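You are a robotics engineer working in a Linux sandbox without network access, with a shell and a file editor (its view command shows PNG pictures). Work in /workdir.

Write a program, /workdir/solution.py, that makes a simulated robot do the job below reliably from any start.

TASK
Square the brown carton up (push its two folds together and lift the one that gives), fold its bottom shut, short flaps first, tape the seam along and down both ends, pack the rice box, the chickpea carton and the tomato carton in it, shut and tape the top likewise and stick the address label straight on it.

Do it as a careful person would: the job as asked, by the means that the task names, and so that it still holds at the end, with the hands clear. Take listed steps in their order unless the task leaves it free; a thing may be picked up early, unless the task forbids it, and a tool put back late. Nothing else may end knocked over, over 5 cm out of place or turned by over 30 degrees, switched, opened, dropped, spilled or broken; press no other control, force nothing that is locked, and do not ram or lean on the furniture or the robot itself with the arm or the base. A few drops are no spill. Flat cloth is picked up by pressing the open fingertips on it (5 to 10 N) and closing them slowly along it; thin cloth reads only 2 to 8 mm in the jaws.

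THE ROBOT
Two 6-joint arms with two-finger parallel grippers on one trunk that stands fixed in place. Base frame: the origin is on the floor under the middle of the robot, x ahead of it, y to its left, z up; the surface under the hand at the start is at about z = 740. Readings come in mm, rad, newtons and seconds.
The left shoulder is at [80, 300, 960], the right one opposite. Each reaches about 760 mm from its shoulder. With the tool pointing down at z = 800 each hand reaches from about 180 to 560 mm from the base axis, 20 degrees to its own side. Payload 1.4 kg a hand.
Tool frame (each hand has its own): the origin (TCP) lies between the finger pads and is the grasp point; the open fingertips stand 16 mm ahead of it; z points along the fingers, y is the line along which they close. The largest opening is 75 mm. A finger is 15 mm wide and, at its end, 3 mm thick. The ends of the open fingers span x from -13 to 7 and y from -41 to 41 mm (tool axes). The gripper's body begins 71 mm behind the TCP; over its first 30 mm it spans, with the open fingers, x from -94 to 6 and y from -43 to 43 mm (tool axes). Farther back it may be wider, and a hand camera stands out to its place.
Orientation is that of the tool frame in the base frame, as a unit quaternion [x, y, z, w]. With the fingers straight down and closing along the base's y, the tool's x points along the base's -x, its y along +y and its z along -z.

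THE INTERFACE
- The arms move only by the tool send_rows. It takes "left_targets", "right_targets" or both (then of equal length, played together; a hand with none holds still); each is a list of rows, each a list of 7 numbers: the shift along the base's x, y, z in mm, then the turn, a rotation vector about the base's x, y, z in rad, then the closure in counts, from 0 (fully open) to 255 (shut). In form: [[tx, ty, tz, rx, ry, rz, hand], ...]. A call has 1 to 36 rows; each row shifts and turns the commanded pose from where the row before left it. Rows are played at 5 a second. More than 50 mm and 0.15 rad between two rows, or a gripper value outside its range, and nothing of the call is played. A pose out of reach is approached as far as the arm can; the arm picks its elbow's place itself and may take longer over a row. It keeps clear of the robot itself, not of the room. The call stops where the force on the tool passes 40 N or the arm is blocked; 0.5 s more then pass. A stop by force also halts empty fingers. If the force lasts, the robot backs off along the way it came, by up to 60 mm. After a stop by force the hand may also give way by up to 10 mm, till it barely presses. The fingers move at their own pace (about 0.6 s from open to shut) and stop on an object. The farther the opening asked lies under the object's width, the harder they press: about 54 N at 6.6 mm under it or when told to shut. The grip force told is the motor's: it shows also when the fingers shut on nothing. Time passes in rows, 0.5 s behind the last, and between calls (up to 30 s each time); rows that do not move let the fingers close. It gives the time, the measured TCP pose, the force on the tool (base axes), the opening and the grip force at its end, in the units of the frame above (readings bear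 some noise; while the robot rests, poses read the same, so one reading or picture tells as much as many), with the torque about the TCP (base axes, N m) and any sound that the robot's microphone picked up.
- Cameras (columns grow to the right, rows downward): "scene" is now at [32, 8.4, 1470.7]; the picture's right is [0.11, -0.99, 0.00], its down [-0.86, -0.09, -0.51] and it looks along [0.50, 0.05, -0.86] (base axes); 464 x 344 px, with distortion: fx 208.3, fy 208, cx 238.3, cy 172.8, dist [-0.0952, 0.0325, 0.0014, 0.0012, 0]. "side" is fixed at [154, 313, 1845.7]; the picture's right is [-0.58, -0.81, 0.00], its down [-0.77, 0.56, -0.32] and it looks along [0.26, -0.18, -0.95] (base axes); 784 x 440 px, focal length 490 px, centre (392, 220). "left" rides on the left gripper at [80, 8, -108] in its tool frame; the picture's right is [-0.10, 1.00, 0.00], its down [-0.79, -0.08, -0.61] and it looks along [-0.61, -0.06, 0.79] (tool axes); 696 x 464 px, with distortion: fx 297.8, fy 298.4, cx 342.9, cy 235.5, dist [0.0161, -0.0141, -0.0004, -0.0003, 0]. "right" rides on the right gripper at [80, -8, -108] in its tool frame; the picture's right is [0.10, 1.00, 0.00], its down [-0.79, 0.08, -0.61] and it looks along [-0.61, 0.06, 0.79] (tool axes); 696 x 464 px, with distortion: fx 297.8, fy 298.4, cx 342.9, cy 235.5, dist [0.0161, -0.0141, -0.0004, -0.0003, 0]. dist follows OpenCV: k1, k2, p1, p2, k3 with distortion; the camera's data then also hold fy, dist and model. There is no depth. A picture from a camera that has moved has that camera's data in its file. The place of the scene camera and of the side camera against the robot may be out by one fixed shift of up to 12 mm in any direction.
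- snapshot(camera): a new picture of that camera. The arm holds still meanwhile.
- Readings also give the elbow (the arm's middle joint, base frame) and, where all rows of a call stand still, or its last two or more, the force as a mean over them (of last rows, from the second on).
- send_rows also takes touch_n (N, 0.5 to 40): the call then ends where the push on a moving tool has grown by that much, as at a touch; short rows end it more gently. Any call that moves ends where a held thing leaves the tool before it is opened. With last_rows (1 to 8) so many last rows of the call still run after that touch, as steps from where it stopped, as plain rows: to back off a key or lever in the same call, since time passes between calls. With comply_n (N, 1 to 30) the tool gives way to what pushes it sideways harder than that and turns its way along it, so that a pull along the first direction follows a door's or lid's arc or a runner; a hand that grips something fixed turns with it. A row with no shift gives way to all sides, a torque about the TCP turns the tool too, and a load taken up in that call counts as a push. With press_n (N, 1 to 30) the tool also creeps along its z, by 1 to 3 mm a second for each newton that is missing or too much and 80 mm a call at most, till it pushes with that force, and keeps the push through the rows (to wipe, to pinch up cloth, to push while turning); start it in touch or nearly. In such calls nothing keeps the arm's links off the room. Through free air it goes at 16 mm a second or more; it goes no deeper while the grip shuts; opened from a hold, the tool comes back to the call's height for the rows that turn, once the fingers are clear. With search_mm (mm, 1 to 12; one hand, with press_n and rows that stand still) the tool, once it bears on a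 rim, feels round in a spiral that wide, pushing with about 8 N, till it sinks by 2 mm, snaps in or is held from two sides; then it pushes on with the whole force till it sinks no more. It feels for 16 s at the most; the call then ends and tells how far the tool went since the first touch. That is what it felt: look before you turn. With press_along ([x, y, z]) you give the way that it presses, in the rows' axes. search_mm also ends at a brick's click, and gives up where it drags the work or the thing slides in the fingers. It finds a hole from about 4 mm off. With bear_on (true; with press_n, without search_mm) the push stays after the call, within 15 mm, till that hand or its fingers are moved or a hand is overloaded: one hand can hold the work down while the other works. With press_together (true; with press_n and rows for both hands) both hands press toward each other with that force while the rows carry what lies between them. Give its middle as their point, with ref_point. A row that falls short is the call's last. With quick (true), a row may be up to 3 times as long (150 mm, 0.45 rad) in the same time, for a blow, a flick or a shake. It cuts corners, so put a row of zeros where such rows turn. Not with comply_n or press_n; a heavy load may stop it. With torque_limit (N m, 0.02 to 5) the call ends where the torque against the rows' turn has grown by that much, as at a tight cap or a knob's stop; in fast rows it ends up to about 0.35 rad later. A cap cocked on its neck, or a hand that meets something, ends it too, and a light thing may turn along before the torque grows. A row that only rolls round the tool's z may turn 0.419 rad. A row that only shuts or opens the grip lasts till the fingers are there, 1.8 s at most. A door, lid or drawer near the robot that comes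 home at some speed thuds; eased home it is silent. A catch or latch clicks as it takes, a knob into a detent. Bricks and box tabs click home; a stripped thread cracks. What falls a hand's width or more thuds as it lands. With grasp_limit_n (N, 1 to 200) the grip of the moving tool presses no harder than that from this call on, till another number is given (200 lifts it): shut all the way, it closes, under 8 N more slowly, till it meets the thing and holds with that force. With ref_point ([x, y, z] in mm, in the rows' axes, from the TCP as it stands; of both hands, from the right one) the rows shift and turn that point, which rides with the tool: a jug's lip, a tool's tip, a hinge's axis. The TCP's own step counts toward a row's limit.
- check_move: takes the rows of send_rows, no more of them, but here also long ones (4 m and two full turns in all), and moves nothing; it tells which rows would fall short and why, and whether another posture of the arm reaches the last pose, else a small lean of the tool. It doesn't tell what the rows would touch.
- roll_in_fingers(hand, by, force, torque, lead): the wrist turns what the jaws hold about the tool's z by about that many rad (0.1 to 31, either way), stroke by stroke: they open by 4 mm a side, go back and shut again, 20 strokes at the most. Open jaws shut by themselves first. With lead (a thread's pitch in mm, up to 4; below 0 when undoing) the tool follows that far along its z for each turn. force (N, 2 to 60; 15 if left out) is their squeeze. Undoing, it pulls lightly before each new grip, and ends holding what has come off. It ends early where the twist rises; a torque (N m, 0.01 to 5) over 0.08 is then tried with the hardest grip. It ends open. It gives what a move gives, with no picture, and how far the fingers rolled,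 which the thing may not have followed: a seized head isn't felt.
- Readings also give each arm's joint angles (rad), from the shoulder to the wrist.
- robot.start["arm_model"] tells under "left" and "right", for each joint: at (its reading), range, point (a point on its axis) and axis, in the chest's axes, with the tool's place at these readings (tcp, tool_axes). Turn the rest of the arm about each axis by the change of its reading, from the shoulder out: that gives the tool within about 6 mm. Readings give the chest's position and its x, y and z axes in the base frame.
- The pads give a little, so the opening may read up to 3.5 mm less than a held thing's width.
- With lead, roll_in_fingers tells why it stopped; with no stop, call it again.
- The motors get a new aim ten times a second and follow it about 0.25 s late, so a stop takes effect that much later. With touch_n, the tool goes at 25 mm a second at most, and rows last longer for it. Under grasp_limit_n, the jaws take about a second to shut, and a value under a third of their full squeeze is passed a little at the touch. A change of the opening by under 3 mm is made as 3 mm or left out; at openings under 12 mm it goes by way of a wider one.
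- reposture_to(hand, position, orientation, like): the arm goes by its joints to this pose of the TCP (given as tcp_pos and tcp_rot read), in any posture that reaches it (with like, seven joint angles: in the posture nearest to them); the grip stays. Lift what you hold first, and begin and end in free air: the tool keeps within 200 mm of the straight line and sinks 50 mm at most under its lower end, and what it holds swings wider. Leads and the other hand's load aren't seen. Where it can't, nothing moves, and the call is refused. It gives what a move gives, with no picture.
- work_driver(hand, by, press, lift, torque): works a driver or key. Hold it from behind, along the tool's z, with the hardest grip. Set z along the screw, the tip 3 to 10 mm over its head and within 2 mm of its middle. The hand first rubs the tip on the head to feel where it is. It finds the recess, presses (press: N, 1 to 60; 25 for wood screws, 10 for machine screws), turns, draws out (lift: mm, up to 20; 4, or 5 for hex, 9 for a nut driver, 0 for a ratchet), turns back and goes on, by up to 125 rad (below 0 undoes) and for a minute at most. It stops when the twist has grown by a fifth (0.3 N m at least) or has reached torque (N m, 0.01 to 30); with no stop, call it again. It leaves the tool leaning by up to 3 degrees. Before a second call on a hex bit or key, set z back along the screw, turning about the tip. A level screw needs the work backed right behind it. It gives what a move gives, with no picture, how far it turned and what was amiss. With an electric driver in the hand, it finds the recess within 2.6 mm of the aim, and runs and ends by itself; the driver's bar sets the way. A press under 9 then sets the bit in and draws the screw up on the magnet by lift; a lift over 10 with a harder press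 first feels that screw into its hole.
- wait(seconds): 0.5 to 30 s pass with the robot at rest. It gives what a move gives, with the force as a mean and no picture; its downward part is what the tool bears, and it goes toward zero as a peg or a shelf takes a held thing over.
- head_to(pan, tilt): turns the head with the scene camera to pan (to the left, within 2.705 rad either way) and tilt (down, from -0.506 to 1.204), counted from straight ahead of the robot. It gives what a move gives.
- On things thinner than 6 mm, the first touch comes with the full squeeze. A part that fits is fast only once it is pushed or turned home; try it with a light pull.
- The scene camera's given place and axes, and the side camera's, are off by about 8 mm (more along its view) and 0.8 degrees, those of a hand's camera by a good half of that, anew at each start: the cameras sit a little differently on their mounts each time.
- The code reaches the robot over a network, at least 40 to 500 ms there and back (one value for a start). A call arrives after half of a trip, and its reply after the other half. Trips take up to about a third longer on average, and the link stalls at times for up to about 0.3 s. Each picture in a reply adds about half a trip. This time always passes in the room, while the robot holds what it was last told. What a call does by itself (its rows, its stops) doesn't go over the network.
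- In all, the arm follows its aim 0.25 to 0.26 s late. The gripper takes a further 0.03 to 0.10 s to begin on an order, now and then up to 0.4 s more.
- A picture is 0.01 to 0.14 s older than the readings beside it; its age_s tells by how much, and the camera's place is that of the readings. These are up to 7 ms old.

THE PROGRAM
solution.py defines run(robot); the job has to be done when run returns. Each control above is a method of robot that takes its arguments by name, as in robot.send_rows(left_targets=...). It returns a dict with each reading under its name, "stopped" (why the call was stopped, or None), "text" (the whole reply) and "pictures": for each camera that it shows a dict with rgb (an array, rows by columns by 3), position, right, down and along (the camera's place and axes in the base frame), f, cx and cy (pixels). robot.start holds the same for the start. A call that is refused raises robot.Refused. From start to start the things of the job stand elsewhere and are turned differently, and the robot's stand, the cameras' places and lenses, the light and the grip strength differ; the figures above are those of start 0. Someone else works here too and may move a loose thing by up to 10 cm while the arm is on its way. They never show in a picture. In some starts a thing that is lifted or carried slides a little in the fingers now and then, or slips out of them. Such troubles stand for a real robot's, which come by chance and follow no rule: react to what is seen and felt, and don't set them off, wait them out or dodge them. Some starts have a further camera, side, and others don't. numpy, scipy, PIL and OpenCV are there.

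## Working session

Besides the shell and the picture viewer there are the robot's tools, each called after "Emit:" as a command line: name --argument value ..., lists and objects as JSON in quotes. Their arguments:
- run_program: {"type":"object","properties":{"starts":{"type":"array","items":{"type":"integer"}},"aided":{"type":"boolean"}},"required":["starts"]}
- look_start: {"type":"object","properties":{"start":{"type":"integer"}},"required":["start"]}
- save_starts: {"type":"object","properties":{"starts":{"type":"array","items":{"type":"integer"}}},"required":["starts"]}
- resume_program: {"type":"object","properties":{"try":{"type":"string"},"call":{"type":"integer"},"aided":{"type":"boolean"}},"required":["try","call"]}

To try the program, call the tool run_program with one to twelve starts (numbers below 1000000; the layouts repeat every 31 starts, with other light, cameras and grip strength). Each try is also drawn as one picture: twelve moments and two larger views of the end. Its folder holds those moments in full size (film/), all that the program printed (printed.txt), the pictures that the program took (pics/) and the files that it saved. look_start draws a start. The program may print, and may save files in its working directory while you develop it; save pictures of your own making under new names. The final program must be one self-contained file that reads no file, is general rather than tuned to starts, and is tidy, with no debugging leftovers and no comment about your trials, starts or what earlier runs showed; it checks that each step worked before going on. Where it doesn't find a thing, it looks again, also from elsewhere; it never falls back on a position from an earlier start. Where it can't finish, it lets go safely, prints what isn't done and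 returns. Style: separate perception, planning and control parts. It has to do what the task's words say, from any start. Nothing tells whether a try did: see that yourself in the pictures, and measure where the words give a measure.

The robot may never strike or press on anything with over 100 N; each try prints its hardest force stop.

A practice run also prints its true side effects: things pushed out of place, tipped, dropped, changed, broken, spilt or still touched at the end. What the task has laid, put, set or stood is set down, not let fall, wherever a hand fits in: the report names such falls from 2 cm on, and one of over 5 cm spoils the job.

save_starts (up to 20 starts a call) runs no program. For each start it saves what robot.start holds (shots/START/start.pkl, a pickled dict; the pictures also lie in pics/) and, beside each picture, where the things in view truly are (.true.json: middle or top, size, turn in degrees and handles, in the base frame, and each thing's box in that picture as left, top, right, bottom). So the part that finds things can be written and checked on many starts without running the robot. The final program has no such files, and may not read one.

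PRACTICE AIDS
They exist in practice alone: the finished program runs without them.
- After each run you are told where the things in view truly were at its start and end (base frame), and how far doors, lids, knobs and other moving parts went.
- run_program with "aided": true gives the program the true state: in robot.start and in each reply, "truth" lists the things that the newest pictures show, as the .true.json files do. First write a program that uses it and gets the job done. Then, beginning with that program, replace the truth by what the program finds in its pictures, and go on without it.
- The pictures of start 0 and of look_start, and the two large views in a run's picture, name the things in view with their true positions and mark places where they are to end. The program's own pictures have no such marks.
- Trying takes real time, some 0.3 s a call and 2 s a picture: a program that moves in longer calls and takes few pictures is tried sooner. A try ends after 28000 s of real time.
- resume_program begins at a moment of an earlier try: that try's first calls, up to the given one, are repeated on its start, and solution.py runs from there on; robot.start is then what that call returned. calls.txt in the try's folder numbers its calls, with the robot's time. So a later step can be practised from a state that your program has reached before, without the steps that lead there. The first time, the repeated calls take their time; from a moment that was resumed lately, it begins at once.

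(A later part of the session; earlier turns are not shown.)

```bash
cd /workdir; cat src/00_base.py src/12_things.py src/14_eyes.py
```

```text
import contextlib
import copy
import itertools

import cv2
import numpy as np
from scipy.sparse.csgraph import dijkstra
from scipy.spatial.transform import Rotation as Rot

HANDS = ("left", "right")
SIDE = {"left": 1.0, "right": -1.0}
EX, EY, EZ = np.eye(3)
TABLE = 740.0
TIP = np.array([1.0, 0.0, 16.0])  # the fingertips in the tool frame


class Failure(Exception):
    """A step that could not be finished."""


class Dropped(Failure):
    """What a hand held has left it."""


def vec(*a):
    return np.array(a, float)


def unit(v):
    v = np.asarray(v, float)
    return v / np.linalg.norm(v)


def turn(axis, deg):
    """Rotation matrix about an axis."""
    return Rot.from_rotvec(unit(axis) * np.radians(deg)).as_matrix()


def frame(z, y):
    """Tool orientation with the fingers along z, closing as nearly as can be along y."""
    z = unit(z)
    y = unit(np.asarray(y, float) - z * np.dot(y, z))
    return np.column_stack([np.cross(y, z), y, z])


def frame_zx(z, x):
    """Tool orientation with the fingers along z and the camera's side towards x."""
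    return frame(z, np.cross(z, x))


def rotvec(R):
    return Rot.from_matrix(R).as_rotvec()


def pose_of(x):
    """A pose from a shift in mm and a rotation vector in degrees."""
    return np.asarray(x[:3], float), Rot.from_rotvec(np.radians(x[3:6])).as_matrix()


def wrap(deg, period=360.0):
    return (deg + period / 2) % period - period / 2


class ArmModel:
    """Closed-form kinematics of one arm, elbow up."""
    RANGE = np.array([[-2.583, 2.583], [-1.536, 2.059], [0.035, 3.054],
                      [-1.536, 1.536], [0.035, 3.107], [-2.059, 2.059]])
    UPPER, FORE, BEND = 264.0, float(np.hypot(245.0, 60.0)), float(np.arctan2(60.0, 245.0))
    SPRING = np.array([330.0, 330.0, 330.0, 13.5, 13.3, 9.5])  # N m per rad

    def __init__(self, hand):
        self.base = vec(60.0, 300.0 * SIDE[hand], 960.0)

    def solve(self, p, R):
        """Joint angles, and the least distance to a joint's end (rad; below 0: out of reach)."""
        x, z = R[:, 0], R[:, 2]
        wrist = p - 166.3 * z - 44.0 * x
        d = wrist - self.base
        q1 = np.arctan2(d[1], d[0])
        r, t = vec(np.cos(q1), np.sin(q1), 0), vec(-np.sin(q1), np.cos(q1), 0)
        pitch = np.arctan2(z @ r, z[2]) % (2 * np.pi)
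        a = np.sin(pitch) * r + np.cos(pitch) * EZ
        q5 = np.pi / 2 + np.arcsin(np.clip(z @ t, -1, 1))
        x0 = np.cos(pitch) * r - np.sin(pitch) * EZ
        q6 = np.arctan2(-x0 @ R[:, 1], x0 @ x)
        j4 = wrist - 74.0 * a
        shoulder = self.base + 20.0 * r
        e = j4 - shoulder
        dist = np.linalg.norm(e)
        c = (dist ** 2 - self.UPPER ** 2 - self.FORE ** 2) / (2 * self.UPPER * self.FORE)
        bend = np.arccos(np.clip(c, -1, 1))
        q2 = np.arctan2(e @ r, e[2]) - np.arctan2(self.FORE * np.sin(bend), self.UPPER + self.FORE * np.cos(bend))
        q3 = bend + self.BEND
        q = vec(q1, q2, q3, pitch - q2 - q3, q5, q6)
        margin = min(np.min(q - self.RANGE[:, 0]), np.min(self.RANGE[:, 1] - q),
                     (self.UPPER + self.FORE - 3 - dist) / 100.0)
        return q, margin

    def margin(self, p, R):
        return self.solve(p, R)[1]

    def links(self, q):
        """Tool position and orientation, elbow, fourth joint and wrist at joint angles (any leading shape)."""
        q = np.moveaxis(np.asarray(q, float), -1, 0)[..., None]
        r, t = np.cos(q[0]) * EX + np.sin(q[0]) * EY, np.cos(q[0]) * EY - np.sin(q[0]) * EX
        along = lambda angle: np.sin(angle) * r + np.cos(angle) * EZ
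        elbow = self.base + 20 * r + self.UPPER * along(q[1])
        j4 = elbow + self.FORE * along(q[1] + q[2] - self.BEND)
        a, b = along(q[1] + q[2] + q[3]), along(q[1] + q[2] + q[3] + np.pi / 2)
        wrist = j4 + 74 * a
        z, c = np.sin(q[4]) * a - np.cos(q[4]) * t, np.cos(q[4]) * a + np.sin(q[4]) * t
        x, y = np.cos(q[5]) * b + np.sin(q[5]) * c, np.cos(q[5]) * c - np.sin(q[5]) * b
        return wrist + 166.3 * z + 44 * x, np.stack([x, y, z], -1), elbow, j4, wrist

    def place(self, q):
        """The tool pose at these joint angles."""
        return self.links(q)[:2]

    def joints(self, pose):
        return np.clip(self.solve(*pose[:2])[0], self.RANGE[:, 0], self.RANGE[:, 1])

    def pushing(self, p, R, loads):
        """The pose to command so that the soft arm, at (p, R), exerts forces at points of the tool frame."""
        if not loads:
            return p, R
        q = self.solve(p, R)[0]
        ps, Rs = self.place(q + np.vstack([np.zeros(6), np.eye(6) * 1e-5]))
        torque = np.zeros(6)
        for force, local in loads:
            points = ps + Rs @ np.asarray(local, float)
            torque += (points[1:] - points[0]) @ force / 1e-2
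        p1, R1 = self.place(q + torque / self.SPRING)
        return p + p1 - ps[0], R1 @ Rs[0].T @ R


# ---------------------------------------------------------------- planning: the things of the job

RICE, CHICKPEA, TOMATO, GUN, FEEDER = "rice box", "chickpea carton", "tomato carton", "tape gun", "label feeder"
ITEMS = {RICE: (135, 56, 40), CHICKPEA: (125, 56, 42), TOMATO: (95, 54, 38)}
HAND_FOR = {RICE: "left", CHICKPEA: "left", TOMATO: "right", GUN: "right"}

# The gun's frame, as it lies: x to its nose, z up, the origin in the middle of its outline.
GUN_PARTS = [Box((-89, -17, 0), (128, 26, 36)), Box((36, 7.5, 0), (104, 104, 58)), Box((112, -30, 0), (82, 62, 58))]
GUN_HEIGHT, GUN_WEIGHT, GUN_MASS_CENTRE = 29.0, 4.4, vec(20, 0, 0)
ROLLER, ROLLER_RADIUS = vec(141.5, -50.5, 0), 12.0

# The feeder in the frame of the label that lies on it: y away from the label's free end.
LABEL = (76.0, 114.0)
FEEDER_HEIGHT = 75.0
FEEDER_PARTS = [Box((0, 26, -37.5), (120, 118, 75)), Box((0, 0, 0), LABEL + (3,))]


class Carton:
    """The carton's measures and where it is. Its frame: x along the seams, y from its top to its bottom."""
    LENGTH, WIDTH, BOARD, FLAP = 240.0, 170.0, 3.5, 85.0
    SHORT_HINGE, LONG_HINGE, END = 47.0, 50.5, 123.5

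    SPREAD, CREASED, BENT, FOLDED = -48.0, 92.0, 40.0, 50.0  # the angles to which flaps spring back

    def __init__(self, xy, psi, tip=0, flat=False, shut=0, short=0.0, long=(0.0, 0.0), skew=0.0):
        """psi: heading of its x. tip: 0, 180 or 360 on a side, 90 bottom up, 270 upright. shut: how many ends are taped.
        short, long: how far the upper flaps are folded in, of the long ones the near one first.
        skew: how far the end walls are out of square, as they can be till a flap is folded."""
        self.psi, self.tip, self.flat, self.shut, self.short, self.long = psi, tip, flat, shut, short, long
        self.limp = not (flat or shut or short)
        self.skew = skew * self.limp
        self.folded, self.open = min(long) > 0, (tip, shut) in ((90, 0), (270, 1))
        self.left = turn(EZ, psi)[:, 0]
        self.ahead = np.cross(self.left, EZ)
        self.axes = turn(EZ, psi) @ turn(EX, tip)
        flaps = [self.BOARD / 2 if shut > k else 68.0 if self.folded and shut == k else self.FLAP for k in (0, 1)]
        bottom, top = self.LONG_HINGE + vec(*flaps)
        if flat:
            self.local = Box((-self.WIDTH / 2, 0, 0), (self.LENGTH + self.WIDTH, bottom + top, 14))
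        else:
            self.local = Box((0, (bottom - top) / 2, 0),
                             (self.LENGTH + 2 * self.BOARD, bottom + top, self.WIDTH + 2 * self.BOARD))
        self.centre = vec(xy[0], xy[1], TABLE - np.min(self.local.corners() @ self.axes[2]))
        self.pose = self.centre, self.axes
        self.box = self.local.moved(self.pose)
        self.rim = self.centre[2] + self.LONG_HINGE + self.BOARD / 2  # the upper face when it stands shut

    def but(self, **changes):
        return Carton(**{**dict(xy=self.centre, psi=self.psi, tip=self.tip, flat=self.flat, shut=self.shut,
                                short=self.short, long=self.long, skew=self.skew), **changes})

    def taped(self):
        return self.but(shut=1 if self.tip == 90 else 2, short=0.0, long=(0.0, 0.0))

    def untaped(self):
        return self.but(shut=0 if self.tip == 90 else 1, short=self.CREASED, long=(self.FOLDED,) * 2)

    def other_ways_up(self):
        return [self.but(tip=tip) for tip in ((90, 180, 270, 360) if self.shut else (0, 90)) if tip != self.tip]

    def with_long_flap(self, away, angle):
        return self.but(long=(self.long[0], angle) if away > 0 else (angle, self.long[1]))

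    def distance(self, other):
        """How far a corner lies at most from that of the carton in another place."""
        return np.linalg.norm(self.box.corners() - other.box.corners(), axis=1).max()

    def point(self, left, ahead, height):
        """A point by its offsets from the carton's middle and its height in the base frame."""
        return self.centre * vec(1, 1, 0) + self.left * left + self.ahead * ahead + EZ * height

    def offsets(self, point):
        """How far a point lies to the left of the middle of the upper face, ahead of it and over it."""
        d = point - self.point(0, 0, self.rim)
        return vec(d @ self.left, d @ self.ahead, d[2])

    def parts(self):
        overhang = Box(self.box.centre - self.left * self.overhang(self.WIDTH), 2 * self.box.half, self.box.axes)
        return [self.box] + [overhang] * (self.tip == 0) + [self.short_flap(side, self.short) for side in (1, -1) if self.short < 0]

    def overhang(self, height):
        """How far it leans out to the right at a height, while it lies on its side."""
        return max(height * np.sin(np.radians(self.skew)), 0.0) * (self.tip == 0)

    def solids(self):
        """The corners of its convex parts."""
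        if self.flat:
            return [Box(self.point(-self.WIDTH / 2, 0, TABLE + 4), (2 * self.local.half[0] + 3, 2 * self.local.half[1], 8), self.psi).corners()]
        if self.open and not self.limp:
            flaps = [self.short_flap(side, self.short) for side in (1, -1)] + list(map(self.long_flap, (-1, 1), self.long))
            return [part.corners() for part in [self.body()] + flaps]
        corners = self.local.corners()
        corners = corners + (corners[:, 2:] + self.local.half[2] * (self.tip == 0)) * (turn(EY, -self.skew) @ EZ - EZ)
        return [corners @ self.axes.T + self.centre]

    def body(self):
        """All of the standing carton that is below its upper flaps."""
        height = self.rim - TABLE
        return Box(self.point(0, 0, TABLE + height / 2), 2 * self.local.half * vec(1, 0, 0) + vec(0, self.WIDTH + 7, height), self.psi)

    def inside(self):
        return Box(self.point(0, 0, TABLE + 30), (self.LENGTH, self.WIDTH, 50), self.psi)

    def on_long_flap(self, away, angle, along, out):
        """A point of the upper far (away = 1) or near (away = -1) long flap when that is folded in by the angle."""
        up = EZ * np.cos(np.radians(angle)) - self.ahead * away * np.sin(np.radians(angle))
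        return self.point(along, away * self.WIDTH / 2, self.rim - self.BOARD / 2) + up * out

    def on_short_flap(self, side, angle, across, out):
        """A point of the upper left (side = 1) or right (side = -1) short flap when that is folded in by the angle."""
        up = EZ * np.cos(np.radians(angle)) - self.left * side * np.sin(np.radians(angle))
        return self.point(side * self.LENGTH / 2, across, self.rim - 1.5 * self.BOARD) + up * out

    def short_flap(self, side, angle):
        return Box(self.on_short_flap(side, angle, 0, self.FLAP / 2), (self.BOARD, self.WIDTH, self.FLAP),
                   turn(self.ahead, side * angle) @ turn(EZ, self.psi))

    def shell(self):
        """The walls and the flaps of the open carton."""
        height = 2 * self.LONG_HINGE
        return [part for k in (1, -1) for part in (
            Box(self.point(0, k * (self.WIDTH + self.BOARD) / 2, self.centre[2] + self.FLAP / 2),
                (self.LENGTH, self.BOARD, height + self.FLAP), self.psi),
            Box(self.point(k * (self.LENGTH + self.BOARD) / 2, 0, self.centre[2]), (self.BOARD, self.WIDTH, height), self.psi),
            self.short_flap(k, self.short))]

    def long_flap(self, away, angle):
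        return Box(self.on_long_flap(away, angle, 0, self.FLAP / 2), (self.LENGTH, self.BOARD, self.FLAP),
                   turn(self.left, -away * angle) @ turn(EZ, self.psi))


class Room:
    """Where everything is believed to be."""
    FIXED = [Box((800, 0, TABLE - 100), (1200, 2400, 200)), Box((0, 0, 850), (320, 830, 84)),
             Box((0, 0, 1200), (70, 70, 700)), Box((60, 300, 930), (110, 110, 130)), Box((60, -300, 930), (110, 110, 130))]

    def __init__(self):
        self.poses = {}
        self.sizes = dict(ITEMS)  # length, width and height as each item lies
        self.carton = None
        self.edge = 250.0  # the table's front

    def imagined(self, carton, *without):
        """The room as it would be with that carton and without the named things."""
        room = copy.copy(self)
        room.carton, room.poses = carton, {name: pose for name, pose in self.poses.items() if name not in without}
        return room

    @property
    def carton_in_way(self):
        return self.carton is not None and not self.carton.flat

    def parts(self, name):
        return {GUN: GUN_PARTS, FEEDER: FEEDER_PARTS}.get(name) or [Box((0, 0, 0), self.sizes[name])]

    def boxes(self, *without):
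        """The obstacles but for the named ones."""
        found = [part.moved(pose) for name, pose in self.poses.items() if name not in without for part in self.parts(name)]
        if "carton" not in without:
            found += self.carton.parts() if self.carton else [Box((600, 0, TABLE), (800, 1600, 160))]
        back = Box((self.edge + 600, -50, TABLE + 200), (400, 560, 400))
        return found + [back] + self.FIXED[("table" in without):]

    def lay_on_side(self, name):
        length, width, height = self.sizes[name]
        self.sizes[name], self.poses[name] = (length, height, width), raised(self.poses[name], (width - height) / 2)

    def spheres(self, name, pose):
        return np.vstack([part.moved(pose).spheres() for part in self.parts(name)])


# ---------------------------------------------------------------- perception: finding the things

# The cameras are checked on the robot itself: on its top, and on the end of a finger (tool frame, y from its pad).
PLATFORM = Box((45, 0, 892), (224, 816, 0)).corners()[::2]
FINGER_END = np.array([(5.4, 0, 16), (-2.7, 0, 16), (5.4, 2.6, 16), (-26, 0, -10), (6, 7.6, -10), (6, 0, -10)])
COLOUR_OF = {RICE: "orange", CHICKPEA: "yellow", TOMATO: "red"}
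STRIPE = 9.0  # an item's face is pale along one edge


def appearance(name, pose, size):
    """Pairs of a colour and the solids that show it, each hiding those before it; the last is the sharpest."""
    def box(centre, measures):
        return Box(centre, measures).moved(pose).corners()

    if name == GUN:
        roll = compose(pose, (GUN_PARTS[1].centre, np.eye(3)))
        return [("orange", [disc(roll[0], 55, roll[1], 48)]),
< truncated lines 324-368 >
        picture = self.hands.picture("scene")
        if "scene" not in self.mounts:
            self.check_head(View(picture, 1.0))
        view = View(picture, 1.0, self.mounts["scene"])
        return view, Colours(view, view.covered(self.arms(), 10), self.greys["scene"])

    def hand_view(self, hand):
        view = View(self.hands.picture(hand), 0.6, self.mounts[hand])
        return view, Colours(view, self.behind_fingers(view, hand), self.greys[hand])

    def behind_fingers(self, view, hand):
        return view.covered(self.hands.spheres(hand)[:2 * len(FINGER) + 12], 1)

    def arms(self):
        """Spheres that fill both arms down to their feet."""
        feet = [np.append(ARM[hand].base + EZ * height, 45) for hand in HANDS for height in (-40, 70)]
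        return np.vstack([whole_arm(hand, self.hands.spheres(hand)) for hand in HANDS] + feet)

    # ---- the first look

    def survey(self):
        self.mounts.pop("scene", None)
        view, colours = self.scene()
        self.room.edge = self.table_edge(view, colours)
        self.room.carton = self.flat_carton(view, colours)
        self.room.poses.clear()
        for name in (GUN, FEEDER, *ITEMS):
            self.find(name, (view, colours))
        things = self.room.carton.solids() + [solid for name in self.room.poses for solid in self.solids(name)]
        before_table = view.on_level(view.pixels(), TABLE)[..., 0] < self.room.edge + 6
        brown = (colours["card"] > -0.2) & colours.known & (cv2.dilate(view.mask(things), np.ones((9, 9))) == 0)
        self.brown = before_table | (cv2.dilate(brown.astype(np.uint8), np.ones((3, 3))) > 0)

    def check_head(self, view):
        warm, hidden = view.rgb @ vec(1.5, 0, -1), view.covered(self.arms(), 0) | ~view.inside
        evidence = (1.7 - warm / np.median(warm[~hidden & (view.mask([PLATFORM]) > 0)])) * ~hidden
        self.calibrate("scene", view, hidden, evidence, [PLATFORM], (7, 7, 10, 0.6, 0.6, 0.6))

    def check_hand(self, hand):
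        view, (p, R) = View(self.hands.picture(hand), 0.6), self.hands.pose(hand)
        ends = [(FINGER_END + EY * self.hands.opening(hand) / 2) * vec(1, side, 1) @ R.T + p for side in (1, -1)]
        self.calibrate(hand, view, self.behind_fingers(view, hand) | ~view.inside, -1.2 * np.log(view.rgb.sum(2) + 20),
                       ends, (4, 4, 5, 0.45, 0.45, 0.45))

    def calibrate(self, camera, view, hidden, evidence, solids, leeway):
        """Finds how a camera sits on its mount, and how it shows the grey table."""
        def shown(error):
            p, R = compose(compose(view.told, inverse(pose_of(error))), inverse(view.told))
            return [solid @ R.T + p for solid in solids]

        mount, found = snap(view, evidence.astype(np.float32), shown, np.zeros(6), leeway, 13)
        print('   mount', camera, mount, round(found, 2))  # DEV
        pixels = view.rgb[(view.mask([Box((520, 0, TABLE), (300, 900, 0)).corners()]) > 0) & ~hidden]
        warm = (pixels[:, 0] - pixels[:, 2]) / (pixels[:, 0] + pixels[:, 2] + 10)
        pixels = pixels[warm < np.percentile(warm, 10) + 0.08]
        self.greys[camera] = np.median(pixels[pixels[:, 1] > 0.7 * np.median(pixels[:, 1])], 0)
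        self.mounts[camera] = mount if found > 0.25 else np.zeros(6)

    @staticmethod
    def table_edge(view, colours):
        share = np.mean(view.sample(colours["grey"], grid((206, -400, TABLE), 2 * EX, 4 * EY, 140, 200)) > 0, 1)
        return 206.0 + 2 * np.argmax(np.minimum(share[:-12], share[12:]) > 0.15)

    def flat_carton(self, view, colours):
        card, grey = colours["card"], colours["grey"]

        def look(x):
            carton = Carton(x[:2], x[2], flat=True)
            return [(grey, [Box(carton.box.centre, 2 * carton.box.half + (50, 50, 0), x[2]).corners()]), (card, carton.solids())]

        _, mean, x = search(view, look, [(450, 80, psi) for psi in range(50, 135, 8)], 70)
        x, found = snap(view, card, lambda x: look(x)[1][1], x, (20, 20, 5), 7)
        print('   flat carton', x, round(mean, 2), round(found, 2))  # DEV
        if mean < 0.4 or found < 0.35:
            raise Failure("the flat carton is not to be seen")
        return Carton(x[:2], x[2], flat=True)

    # ---- loose things

    def solids(self, name):
        return [solid for _, solids in appearance(name, self.room.poses[name], self.room.sizes.get(name)) for solid in solids]

    def on_table(self, name, sight=None):
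        """Looks for a thing all over the table; the head turns if it does not show straight ahead."""
        aside = 0.6 * SIDE[HAND_FOR.get(name, "left")]
        return any(self.locate(name, *(sight if sight and not pan else self.scene(pan))) for pan in (0.0, aside, -aside))

    def find(self, name, sight=None):
        if not self.on_table(name, sight):
            raise Failure("the %s is not to be seen" % name)

    def locate(self, name, view, colours):
        room, size = self.room, self.room.sizes.get(name)
        height = TABLE + (GUN_HEIGHT if name == GUN else FEEDER_HEIGHT if name == FEEDER else size[2] / 2)
        others = [solid for other in room.poses if other != name and (name == GUN or other not in ITEMS) for solid in self.solids(other)]
        free = (view.mask(others + (room.carton.solids() if room.carton_in_way else [])) == 0) \
            & (np.abs(view.on_level(view.pixels(), height)[..., 0] - room.edge - 230) < 330)
        evidence = {colour: image * free for colour, image in evidence_for(name, colours, 2).items()}

        def look(x):
            return layers_of(name, placed(x), size, evidence)

        turns = range(-175, 180 if name == GUN else 0, 10)
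        x = search(view, look, [(450, y, yaw, height) for y in (-450, 0, 450) for yaw in turns], 90)[2]
        _, mean, x = search(view, look, [x + vec(0, 0, yaw, 0) for yaw in range(-12, 13, 3)], 6)
        x, _ = snap(view, look(x)[-1][0], lambda x: look(x)[-1][1], x, (10, 10, 4, 0.01), 3)
        self.told(name, x, mean, size)  # DEV
        outline = np.vstack([solid for _, solids in look(x)[-2 + (name in ITEMS):] for solid in solids])
        if mean < {GUN: 0.3, FEEDER: 0.45}.get(name, 0.55) or not view.shows(outline):
            return False
        if name in ITEMS and name in room.poses:
            before = heading(room.poses[name][1][:, 0])
            x[2] = before + wrap(x[2] - before, 180)
        room.poses[name] = placed(x)
        return True

    def close_up(self, hand, name):
        """A thing's pose as the hand's readings would have it, or None if it is not about where it was thought to be."""
        view, colours = self.hand_view(hand)
        size, evidence, guess = self.room.sizes.get(name), evidence_for(name, colours, 10), parameters(self.room.poses[name])
        _, mean, x = search(view, lambda x: layers_of(name, placed(x), size, evidence),
                            [guess + vec(0, 0, yaw, 0) for yaw in (-12, -6, 0, 6, 12)], 40)
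        if name in ITEMS:
            size, evidence = size - STRIPE * EY, {COLOUR_OF[name]: colours.filled(COLOUR_OF[name], 5)}
        evidence = layers_of(name, placed(x), size, evidence)[-1][0]

        def solids(x):
            return appearance(name, placed(x), size)[-1][1]

        x, found = snap(view, evidence, solids, np.append(x, (0, 0)), (12, 12, 6, 2 if name == GUN else 6, 1.5, 1.5), 15)
        p, R = placed(x)
        if name in ITEMS:
            bands = [np.median(view.sample(view.rgb[..., 1], grid(p + R @ (size * vec(-0.3, side / 2, 0.5)), R[:, 0] * 2,
                                                                  R[:, 1] * side, 30, 19)), 0) for side in (1, -1)]
            pale = [np.mean(band[1:6]) - np.mean(band[12:]) for band in bands]
            p = p + R[:, 1] * STRIPE / 2 * np.sign(pale[0] - pale[1])
        self.told(name, np.concatenate([p[:2], x[2:]]), mean, found)  # DEV
        if found < 0.3 or mean + found < 0.8 or np.linalg.norm(x[:2] - guess[:2]) > 35:
            return None
        return p, turn(EZ, x[2])

    def label_close_up(self, guess):
        """The same for the label on its feeder, which lies level: a tilt that it shows is one of the hand."""
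        view, colours = self.hand_view("left")
        evidence, guess = evidence_for(FEEDER, colours, 0), parameters(guess)
        _, mean, x = search(view, lambda x: layers_of(FEEDER, placed(x), None, evidence),
                            [guess + vec(0, 0, 0, height) for height in range(-28, 29, 7)], 40)
        x, found = snap(view, evidence["white"], lambda x: appearance(FEEDER, placed(x), None)[-1][1],
                        np.append(x, (0, 0)), (12, 12, 4, 10, 2.5, 2.5), 7)
        self.told(FEEDER, x, mean, found)  # DEV
        if found < 0.55 or np.linalg.norm(x[:2] - guess[:2]) > 35:
            return None
        (p, R), level, tip = placed(x), turn(EZ, x[2]), self.hands.tip("left")
        return tip + level @ R.T @ (p - tip), level

    def share(self, hand, colour, solid):
        """How much of a solid shows a colour, and not in deep shade, to a hand's camera."""
        view, colours = self.hand_view(hand)
        mask = view.mask([solid])
        return np.sum((colours.filled(colour, 5) > 0) * (colours["dark"] < -0.3) * mask) / max(mask.sum(), 1)

    # ---- the carton

    def card(self, view, colours):
        things = view.mask([solid for name in self.room.poses for solid in self.solids(name)])
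        return colours["card"] * (~self.brown & (things == 0))

    def fit_carton(self, view, evidence, carton, reach=45, again=2):
        """The carton where it shows best near its expected place: the evidence for it, whether it is plain, and the carton."""
        def at(x):
            return carton.but(xy=x[:2], psi=x[2], skew=x[3])

        def solids(x):
            return at(x).solids()

        skews = (0,) if not carton.limp else (8, 22) if carton.tip == 0 else (-12, 0, 12)
        guesses = [(*carton.centre[:2], carton.psi + yaw * bool(reach), skew) for yaw in (0, -9, 9, -20, 20) for skew in skews]
        x = search(view, lambda x: [(evidence, solids(x))], guesses, reach)[2]
        x, found = snap(view, evidence, solids, x, (10, 10, 4, 15), 6)
        score, mean, _ = slide(view, [(evidence, solids(x))], 0)
        self.told_carton(at(x), x, score, mean, found)  # DEV
        if abs(x[2] - carton.psi) > 14 and again:
            return self.fit_carton(view, evidence, at(x), reach, again - 1)
        return score, mean > 0.45 and found > 0.35, at(x)

    def face(self, view, corner, along, across):
        """A strip of a face of the carton: how bright it is, and how much warmer its middle is than its sides."""
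        r, _, b = np.moveaxis(view.sample(view.rgb, grid(corner, along / 54, across / 40, 55, 41)) / self.greys["scene"], -1, 0)
        warm = (r - b) / (r + b + 0.08)
        return np.median(r[:, :12]), warm[:, 17:24].mean(1) - np.median(warm[:, [0, 1, 39, 40]])

    def right_way_up(self, view, c):
        """An open top is dark, and the tape shows on the face where it is."""
        if c.flat or c.short:
            return True
        depth, corner = np.ptp(c.box.corners() @ c.ahead), c.box.centre * vec(1, 1, 0) - c.left * 80 + EZ * c.box.corners()[:, 2].max()
        light, top = self.face(view, corner - c.ahead * 65, c.left * 160, c.ahead * 130)
        near = self.face(view, corner - c.ahead * depth / 2 - EZ * 25, c.left * 160, -EZ * 127)[1]
        print('     faces', c.tip, round(light, 2), round(np.median(top), 2), round(np.median(near), 2))  # DEV
        return (light < 0.96) == c.open and (c.tip % 180 or (np.median(near) > 0.13) == (c.tip == 360)) and \
            (np.median(top) > 0.13) == ((c.tip, c.shut) in ((90, 1), (270, 2)))

    def find_carton(self, *states):
        """Finds the carton in the likeliest of these states. Gives the number of that one, or None if it does not show."""
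        view, colours = self.scene()
        evidence = self.card(view, colours)
        for reach in (45, 130):
            fits = [self.fit_carton(view, evidence, state, reach) for state in states or [self.room.carton]]
            best = int(np.argmax([score * (1 + (len(fits) > 1 and self.right_way_up(view, c))) for score, _, c in fits]))
            if fits[best][1]:
                self.room.carton = fits[best][2]
                return best
        return None

    def carton_moved(self):
        """Whether the carton, which the arms may hide in part, is clearly elsewhere than it was seen before."""
        view, colours = self.scene()
        evidence, before = self.card(view, colours), self.room.carton
        there = self.fit_carton(view, evidence, before, 0)
        score, _, now = self.fit_carton(view, evidence, before)
        return now.distance(before) > 14 and (score > there[0] + 0.05 * abs(score) or there[1] and there[2].distance(before) > 14)

    def find_roller(self, carton, centre):
        """How far along the seam and ahead of it the gun's roller is, by the black end that it turns to the camera."""
        view = self.scene()[0]

        def arc(radius, angles):
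            return [(carton.left * np.sin(a) - EZ * np.cos(a)) * radius - carton.ahead * 25 for a in np.radians(angles)]

        places = grid(centre - carton.left * 24 - carton.ahead * 30, carton.left * 1.5, carton.ahead * 1.5, 33, 41)
        light = np.log(view.rgb[..., 0] + 8)
        black, beside = ([view.sample(light, places + d) for d in points] for points in (
            arc(6, (-70, -25, 25, 70)), arc(21, (-60, -30, 0, 30, 60))))
        contrast = cv2.GaussianBlur(np.mean(beside, 0) - np.mean(black, 0), (5, 5), 0) * (1 - 0.25 * np.linspace(-1, 1, 41) ** 2)
        best = np.unravel_index(np.argmax(contrast), contrast.shape)
        self.told_roller(carton, places[best], contrast[best])  # DEV
        return carton.offsets(places[best])[:2] if contrast[best] > 0.5 else None

    def taped_share(self):
        """How much of the upper seam has tape on both its sides."""
        view, c = self.scene()[0], self.room.carton
        share = np.mean(self.face(view, c.point(-108, -60, c.rim), c.left * 216, c.ahead * 120)[1] > 0.13)
        print('   taped', round(share, 2))  # DEV
        return share

    def find_label(self):
        """The label's offsets on the carton's top and its angle to the seam, or None if it is not there."""
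        view, colours = self.scene()
        c, white = self.room.carton, colours.filled("white", 5)

        def solids(x):
            return appearance(FEEDER, placed([*x, c.rim]), None)[-1][1]

        white = np.where(view.mask(c.solids()) > 0, white, -1).astype(np.float32)
        _, mean, x = search(view, lambda x: [(white, solids(x))], [(*c.centre[:2], c.psi + yaw) for yaw in range(0, 180, 10)], 30)
        x, _ = snap(view, white, solids, x, (10, 10, 6), 3)
        found = np.append(c.offsets(np.append(x[:2], 0))[:2], wrap(x[2] - c.psi - 90, 180))
        print('   label', found, round(mean, 2))  # DEV
        return found if mean > 0.4 else None
```

```bash
cd /workdir; sed -n 1,400p src/30_job.py
```

```text
# ---------------------------------------------------------------- control: the steps of the job

class Job:
    """Each step looks first at what is there, so that it can be tried again."""

    def __init__(self, robot):
        self.room = Room()
        self.hands = Hands(robot, self.room)
        self.eyes = Eyes(self.hands, self.room)
        self.holding = {}  # hand: the thing's name, the grasp and where the thing was taken
        self.packing = {}  # the grasp and the pitch of each item that has been on its way into the carton
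        self.gun_home = self.workplace = self.turning = None

    def steps(self):
        return [("find the things", self.survey),
                ("make room", self.make_room),
                ("square the carton", self.square),
                ("stand it bottom up", self.stand),
                ("fold the short bottom flaps", self.fold_short),
                ("fold the long bottom flaps", self.fold_long),
                ("tape the bottom", self.tape),
                ("turn the carton over", self.turn_over),
                ("spread the short top flaps", self.spread),
                *[("pack the " + name, lambda name=name: self.pack(name)) for name in ITEMS],
                ("shut the top", self.shut_top),
                ("tape the top", self.tape),
                ("stick the label on", self.label)]

    def persist(self, step, tries=3):
        """Tries a step again where it fails; a slip counts as half a try."""
        while True:
            try:
                return step()
            except (Failure, self.hands.robot.Refused) as failure:
                print('!!!', repr(failure))  # DEV
                tries -= 0.5 if isinstance(failure, Dropped) else 1
                if tries <= 0:
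                    raise
                self.let_go()

    def let_go(self):
        """Puts back what the hands hold, takes them away, and looks for what fell from them and for the carton."""
        H = self.hands
        for hand in HANDS:
            p, R = H.pose(hand)
            if np.linalg.norm(p - REST[hand][0]) > 30:
                H.go(hand, (p - R[:, 2] * 20 + EZ * 35, R), speed=80)
                H.settle(hand)
        for hand in HANDS:
            if len(H.held[hand]):
                with contextlib.suppress(Dropped):
                    self.put(hand, self.holding[hand][2])
        self.rest(*HANDS)
        while self.holding:
            name, _, self.room.poses[name] = self.holding.popitem()[1]
            self.eyes.on_table(name)
        if self.workplace:
            self.eyes.find_carton()

    def rest(self, *hands):
        for hand in hands:
            if np.linalg.norm(self.hands.pose(hand)[0] - REST[hand][0]) > 30:
                self.hands.settle(hand)
                self.hands.move(hand, REST[hand])

    def survey(self):
        for hand in HANDS:
            if hand not in self.eyes.mounts:
                self.eyes.check_hand(hand)
        self.rest(*HANDS)
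        self.eyes.survey()

    # ---- things in one hand

    def reach_for(self, name, planner):
        """Brings the hand over a thing, looking twice on the way. Gives the plan and the tool's pose for the grasp."""
        H, hand = self.hands, HAND_FOR[name]
        H.set_opening(hand, 60 if name == GUN else 75)
        for _ in range(3):
            plan = planner().checked()
            H.move(hand, drawn_back(compose(self.room.poses[name], plan.grasp), 75))
            seen = self.eyes.close_up(hand, name)
            if seen is not None:
                H.go(hand, drawn_back(compose(seen, plan.grasp), 48), speed=120, rest=1)
                H.settle(hand)
                seen = self.eyes.close_up(hand, name)
            if seen is not None:
                return plan, compose(seen, plan.grasp)
            self.rest(hand)
            self.eyes.find(name)
        raise Failure("the %s is not under the hand" % name)

    def pick(self, name, planner):
        """Takes a thing by the grasp of a plan, which is made anew if the thing is not where it was. Gives the plan."""
        H, room, hand = self.hands, self.room, HAND_FOR[name]
        plan, tool = self.reach_for(name, planner)
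        reached = H.go(hand, drawn_back(tool, 35), tool, speed=80, rest=1)
        width = H.grip(hand, 0, rest=4, grasp_limit_n=200 if name == GUN else 45) if reached else 0
        if name in ITEMS and abs(width + 1 - room.sizes[name][2]) < 5:
            room.lay_on_side(name)
        elif abs(width + 1 - 2 * room.parts(name)[0].half[1]) < 7:
            if name == GUN and self.gun_home is None:
                self.gun_home = room.poses[GUN]
            self.holding[hand] = name, plan.grasp, room.poses.pop(name)
            p, R = inverse(plan.grasp)
            H.load(hand, room.spheres(name, (p, R)), [(EZ * GUN_WEIGHT, p + R @ GUN_MASS_CENTRE) if name == GUN else (EZ * 2.5, p)])
            H.go(hand, raised(tool, 70), speed=120)
            return plan
        H.grip(hand, 75)
        H.go(hand, raised(tool, 75))
        raise Failure("the %s is not in the fingers as it should be" % name)

    def set_down(self, hand, tool, opening):
        """Lowers what the hand holds till it rests, and opens."""
        H = self.hands
        H.go(hand, raised(tool, 12), speed=120, rest=1)
        H.settle(hand)
        H.go(hand, raised(tool, -22), touch_n=4)
        print('   rests', H.pose(hand)[0][2] - tool[0][2])  # DEV
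        H.load(hand)
        H.set_opening(hand, opening)
        H.go(hand, H.pose(hand), rest=3)
        del self.holding[hand]

    def put(self, hand, place):
        H, (name, grasp, _) = self.hands, self.holding[hand]
        tool = compose(place, grasp)
        H.move(hand, raised(tool, 65))
        self.set_down(hand, tool, 60 if name == GUN else 75)
        self.room.poses[name] = place
        H.go(hand, raised(tool, 75), speed=150)
        H.settle(hand)

    def relocate(self, name, planner):
        self.put(HAND_FOR[name], self.pick(name, planner).place)
        self.rest(HAND_FOR[name])
        self.eyes.find(name)

    def clear_away(self, name, keep_clear):
        room = self.room
        if clearance(keep_clear, [part.moved(room.poses[name]) for part in room.parts(name)]) < 12:
            self.relocate(name, lambda: Parking(room, name, working_grasps(room, name), keep_clear, for_now=True))

    def make_room(self):
        room = self.room
        self.workplace = fittest((Workplace(room, *place) for place in Workplace.PLACES), 0.5).checked()
        print('   workplace', np.append(self.workplace.flat.centre[:2], self.workplace.flat.psi))  # DEV
        keep_clear = self.workplace.keep_clear
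        self.clear_away(CHICKPEA, keep_clear)
        self.clear_away(RICE, keep_clear)
        for_gun = Parking(room, GUN, [TAPING_GRASP], keep_clear)
        if for_gun.fit <= 0:
            for_gun = Parking(room.imagined(room.carton, TOMATO), GUN, [TAPING_GRASP], keep_clear, for_now=True).checked()
        with_gun = np.vstack([keep_clear, room.spheres(GUN, for_gun.place) + vec(0, 0, 0, 20)])
        if Parking(room, TOMATO, [], with_gun, for_now=True).fit <= 0:
            self.clear_away(GUN, keep_clear)
        self.clear_away(TOMATO, with_gun)
        self.clear_away(GUN, keep_clear)

    def draw_near(self, name, wanted):
        """Slides a thing that lies out of a grasp's reach towards the arm."""
        H, hand = self.hands, HAND_FOR[name]
        plan = Fetching(self.room, name, wanted).checked()
        H.set_opening(hand, 0)
        H.move(hand, raised(plan.path[0], 50))
        level = self.touch_down(hand, plan.path[0])
        H.go(hand, pressed(raised(plan.path[0], level), plan.PUSH), speed=40, rest=1)
        H.go(hand, *[raised(pose, level) + ([(plan.pull, TIP)],) for pose in plan.path], speed=50, rest=1)
        p, R = H.pose(hand)
        H.go(hand, (p + EZ * 10, plan.path[-1][1]), (p + EZ * 70, plan.path[-1][1]), speed=120)
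        self.rest(hand)
        self.eyes.find(name)

    def ready(self, name, wanted):
        """Looks for a thing and, if none of the wanted grasps can take it there, brings it where one can."""
        room = self.room
        self.eyes.find(name)
        for _ in range(4):
            if best_fitness(room, name, room.poses[name], wanted) > 0.15:
                return
            if Parking(room, name, wanted, Workplace.ZONE, for_now=True).fit > 0:
                self.relocate(name, lambda: Parking(room, name, wanted, Workplace.ZONE, for_now=True))
            else:
                self.draw_near(name, wanted)
        raise Failure("the %s cannot be taken" % name)

    def return_gun(self):
        room = self.room
        if self.gun_home is None:
            return
        for shift in range(0, 200, 20):
            place = room.carton.but(xy=room.carton.centre + EY * shift, psi=90 if shift else room.carton.psi)
            if clearance(room.spheres(GUN, self.gun_home), place.parts()) > 35:
                break
        self.bring(place)
        self.rest(*HANDS)
        self.ready(GUN, [g for g in grasps_of(room, GUN) if grasp_fitness(room, GUN, self.gun_home, g) > 0.1] or grasps_of(room, GUN))
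        self.relocate(GUN, lambda: Moving(room, GUN, self.gun_home))
        if np.linalg.norm(room.poses[GUN][0] - self.gun_home[0]) > 30:
            raise Failure("the tape gun is not back in its place")

    # ---- the carton

    def confirm(self, *states):
        """Finds the carton, with the arms out of the way if need be; it has to be in the first of these states."""
        if self.eyes.find_carton(*states) != 0:
            self.rest(*HANDS)
            found = self.eyes.find_carton(*states)
            if found != 0:
                raise Failure("the carton is not to be seen" if found is None else "the carton has not followed")

    def approach(self, planner):
        """Takes the hands to where a plan for the carton begins; plans anew if the carton is not where it was."""
        H = self.hands
        for tried in range(3):
            plan = planner().checked()
            for hand, path in plan.paths.items():
                H.set_opening(hand, plan.opening)
                H.move(hand, path[0])
            if tried == 2 or not self.eyes.carton_moved():
                return plan
            self.rest(*HANDS)
            self.confirm()

    def touch_down(self, hand, pose):
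        """Brings a fingertip down on what lies at that pose; gives how much higher its readings are there."""
        H = self.hands
        H.go(hand, raised(pose, 20), speed=120, rest=1)
        H.settle(hand)
        H.go(hand, raised(pose, -22), touch_n=4)
        return H.pose(hand)[0][2] - pose[0][2]

    def drag(self, goal):
        H = self.hands
        paths = self.approach(lambda: Dragging(self.room, goal)).paths
        level = {h: self.touch_down(h, paths[h][1]) for h in HANDS}
        print('   level', level)  # DEV
        H.play({h: [pressed(raised(pose, level[h]), 6) for pose in paths[h][1:-1]] for h in HANDS}, speed=60, rest=1)
        H.play({h: paths[h][-1:] for h in HANDS}, speed=120)
        H.settle(*HANDS)
        self.confirm(between(self.room.carton, goal, 0.8))

    def square(self):
        H, room = self.hands, self.room
        if not room.carton.flat:
            return
        self.confirm()
        for _ in range(3):
            if room.carton.distance(self.workplace.flat) > 25:
                self.drag(self.workplace.flat)
        plan = self.approach(lambda: Squaring(room))
        left = plan.carton.left
        H.set_opening("right", 4)
        level = self.touch_down("left", plan.outside("left"))
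        H.bear("left", raised(plan.outside("left"), level), 3)
        level = self.touch_down("right", plan.outside("right"))
        H.go("right", raised(plan.outside("right"), level + 2.5))
        H.shift("right", left * (2 * plan.OUTSIDE + 30), touch_n=4)
        drift = {h: H.tip(h) - plan.fold(h, 0) - left * SIDE[h] * 3 for h in HANDS}
        print('   drift', drift, level, 'span', H.span())  # DEV

        def squeeze(*steps, **options):
            H.play({h: [plan.squeezing(h, drift[h], *step) for step in steps] for h in HANDS}, **options)
            print('   span %.1f of %.1f' % (H.span(), plan.span(steps[-1][0])))  # DEV
            if steps[-1][0] < 30 and H.span() < plan.span(steps[-1][0]) - 18:
                raise Failure("a fingertip slipped over its fold")

        for steps in (((0, 0), (0, 5)), ((2, 8), (6, 11)), ((12, 15), (18, 19))):
            squeeze(*steps, speed=15, rest=1)
        squeeze((20, 6), (30, 5), (45, 5), speed=70)
        squeeze((60, 4), (75, 4), (90, 4), speed=70)
        H.go("right", plan.bending(drift["right"], 90, 7), plan.bending(drift["right"], 104, 8), speed=30)
        p, R = H.pose("left")
        H.go("left", (p + EZ * 8, R), (p + left * 40 + EZ * 60, R), speed=120)
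        opened = room.carton = plan.carton.but(flat=False, xy=plan.carton.centre + left * (drift["left"] @ left))
        self.rest("left")
        H.go("right", *[plan.bending(drift["right"], *step) for step in ((112, 7), (120, 6), (plan.BEYOND, 4))],
             speed=60, rest=2)
        H.go("right", *[plan.bending(drift["right"], *step) for step in ((120, 4), (110, 4), (100, 3), (97, 0, 15))], speed=60)
        H.shift("right", EZ * 30 - left * 60, speed=100)
        H.settle("right")
        self.confirm(opened, plan.carton)

    def transfer(self, planner, goal):
        """Clamps the carton between the hands and takes it to the goal."""
        H, room = self.hands, self.room
        if planner(room, goal).fit < 0.1:
            free = planner(room.imagined(room.carton, GUN, *ITEMS), goal).checked()
            for name in [name for name in (*ITEMS, GUN) if name in room.poses]:
                self.clear_away(name, np.vstack([Workplace.ZONE, free.spheres()]))
        plan = self.approach(lambda: planner(room, goal))
        (start, end), before = plan.ends, room.carton
        H.play(plan.paths, speed=60)
        tumbling = goal.tip != before.tip
        if H.carry([start, raised(start, 5)] + plan.way + [raised(end, k) for k in (4, 0, -2, -4)], plan.force, plan.SLACK):
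            H.play({h: [plan.at(h, raised(end, -4), 6), plan.at(h, end, plan.OUTSIDE + 12)] for h in HANDS}, speed=40)
            H.settle(*HANDS)
            self.confirm(goal, *goal.other_ways_up() * tumbling)
            return
        line, middle = unit(H.tip("left") - H.tip("right")) * vec(1, 1, 0), (H.tip("left") + H.tip("right")) / 2
        H.play({h: [(H.pose(h)[0] + line * SIDE[h] * 75, H.pose(h)[1])] for h in HANDS}, speed=120, rest=3)
        H.settle(*HANDS)
        states = [c.but(xy=middle, psi=heading(line)) for c in [before] + before.other_ways_up() * tumbling]
        self.eyes.find_carton(*states)
        self.rest(*HANDS)
        self.eyes.find_carton(*states)
        raise Dropped("the carton has left the hands")

    def bring(self, goal):
        for _ in range(2):
            if self.room.carton.distance(goal) > 22:
                self.transfer(carrying, goal)

    def bring_for(self, planner, places, enough):
        """Leaves the carton where it is if a plan fits there, or else brings it to the first place where one does."""
        room = self.room
        cartons = [room.carton] + [room.carton.but(xy=xy, psi=psi) for xy, psi in places if xy[0] > room.edge + 65]
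        self.bring(fittest((planner(room.imagined(carton)) for carton in cartons), enough).carton)
        self.rest(*HANDS)

    def tumble(self, planner, start, goal):
        """Gives the carton a quarter turn, from where it is if that is about the start and the hands can do it there."""
        room = self.room
        if room.carton.distance(start) > 70 or planner(room.imagined(room.carton, GUN, *ITEMS), goal).fit < 0.15:
            self.bring(start)
        self.transfer(planner, goal)

    def stand(self):
        room, place = self.room, self.workplace
        if room.carton.tip == 0:
            self.tumble(Standing, place.side, place.standing)

    def turn_over(self):
        room = self.room
        if room.carton.tip == 90:
            self.turning = fittest((Turning(room, xy) for xy in Turning.PLACES), 0.55).checked()
            self.tumble(Carrying, self.turning.first, self.turning.side)
        if room.carton.tip != 270:
            self.tumble(Carrying, self.turning.side.but(tip=room.carton.tip), self.turning.upright)

    # ---- flaps

    def arrived(self, hand, pose, what):
        if self.hands.pose(hand)[0][2] > pose[0][2] + 20:
            raise Failure("a %s flap did not go down" % what)

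    def fold_short(self):
        H, room, angles = self.hands, self.room, np.linspace(-22, 152, 11)
        for _ in range(3):
            if abs(room.carton.skew) > 7 or Creasing(room, angles).fit < 0.1:
                self.transfer(carrying, self.workplace.standing)
        paths = self.approach(lambda: Creasing(room, angles)).paths
        H.play(paths, speed=80)
        for hand in HANDS:
            self.arrived(hand, paths[hand][-1], "short")
            H.go(hand, *short_flap_path(hand, room.carton, Creasing.HOME), speed=60, rest=1)
            self.eyes.peek()  # DEV
            H.go(hand, paths[hand][-1], speed=80)
        H.play({h: paths[h][-2:3:-2] + [raised(paths[h][2], 50)] for h in HANDS}, speed=120)
        H.settle(*HANDS)
        self.confirm(room.carton.but(short=Carton.CREASED))

    def fold_long(self):
        room = self.room
        if max(room.carton.long) == 0:
            self.bring_for(Closing, Taping.PLACES, 0.6)
        for away in (-1, 1):
            if room.carton.long[away > 0] == 0:
                self.bring_for(lambda imagined: Bending(imagined, away), Taping.PLACES, 0.25)
                self.bend(away)
            if room.carton.long[away > 0] < Carton.FOLDED:
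                self.fold(HeldFolding if away > 0 and room.carton.tip == 90 else lambda r: Folding(r, away))

    def fold(self, planner):
        H = self.hands
        self.bring_for(planner, Taping.PLACES, 0.25)
        plan = self.approach(lambda: planner(self.room))
        if "right" in plan.paths:
            down = plan.paths["right"]
            H.go("right", down[1], pressed(down[2], 4), speed=60)
            H.bear("right", down[3], 10)
        H.go("left", plan.paths["left"][1], *plan.arc, speed=70)
        self.crease(plan)

    def bend(self, away):
        H, plan = self.hands, self.approach(lambda: Bending(self.room, away))
        H.go("left", plan.at(0), speed=60, rest=1)
        width = H.grip("left", 0, rest=4, grasp_limit_n=200)
        self.eyes.peek()  # DEV
        if width > 8:
            H.grip("left", plan.opening)
            H.go("left", plan.at(0, 55), speed=80)
            raise Failure("a long flap is not between the fingers")
        H.go("left", *[plan.at(angle) for angle in plan.ANGLES], speed=50, rest=2)
        self.eyes.peek()  # DEV
        H.go("left", plan.at(58), plan.at(Carton.BENT), speed=60)
        H.grip("left", 36)
        H.go("left", plan.at(Carton.BENT, 55), speed=80)
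```

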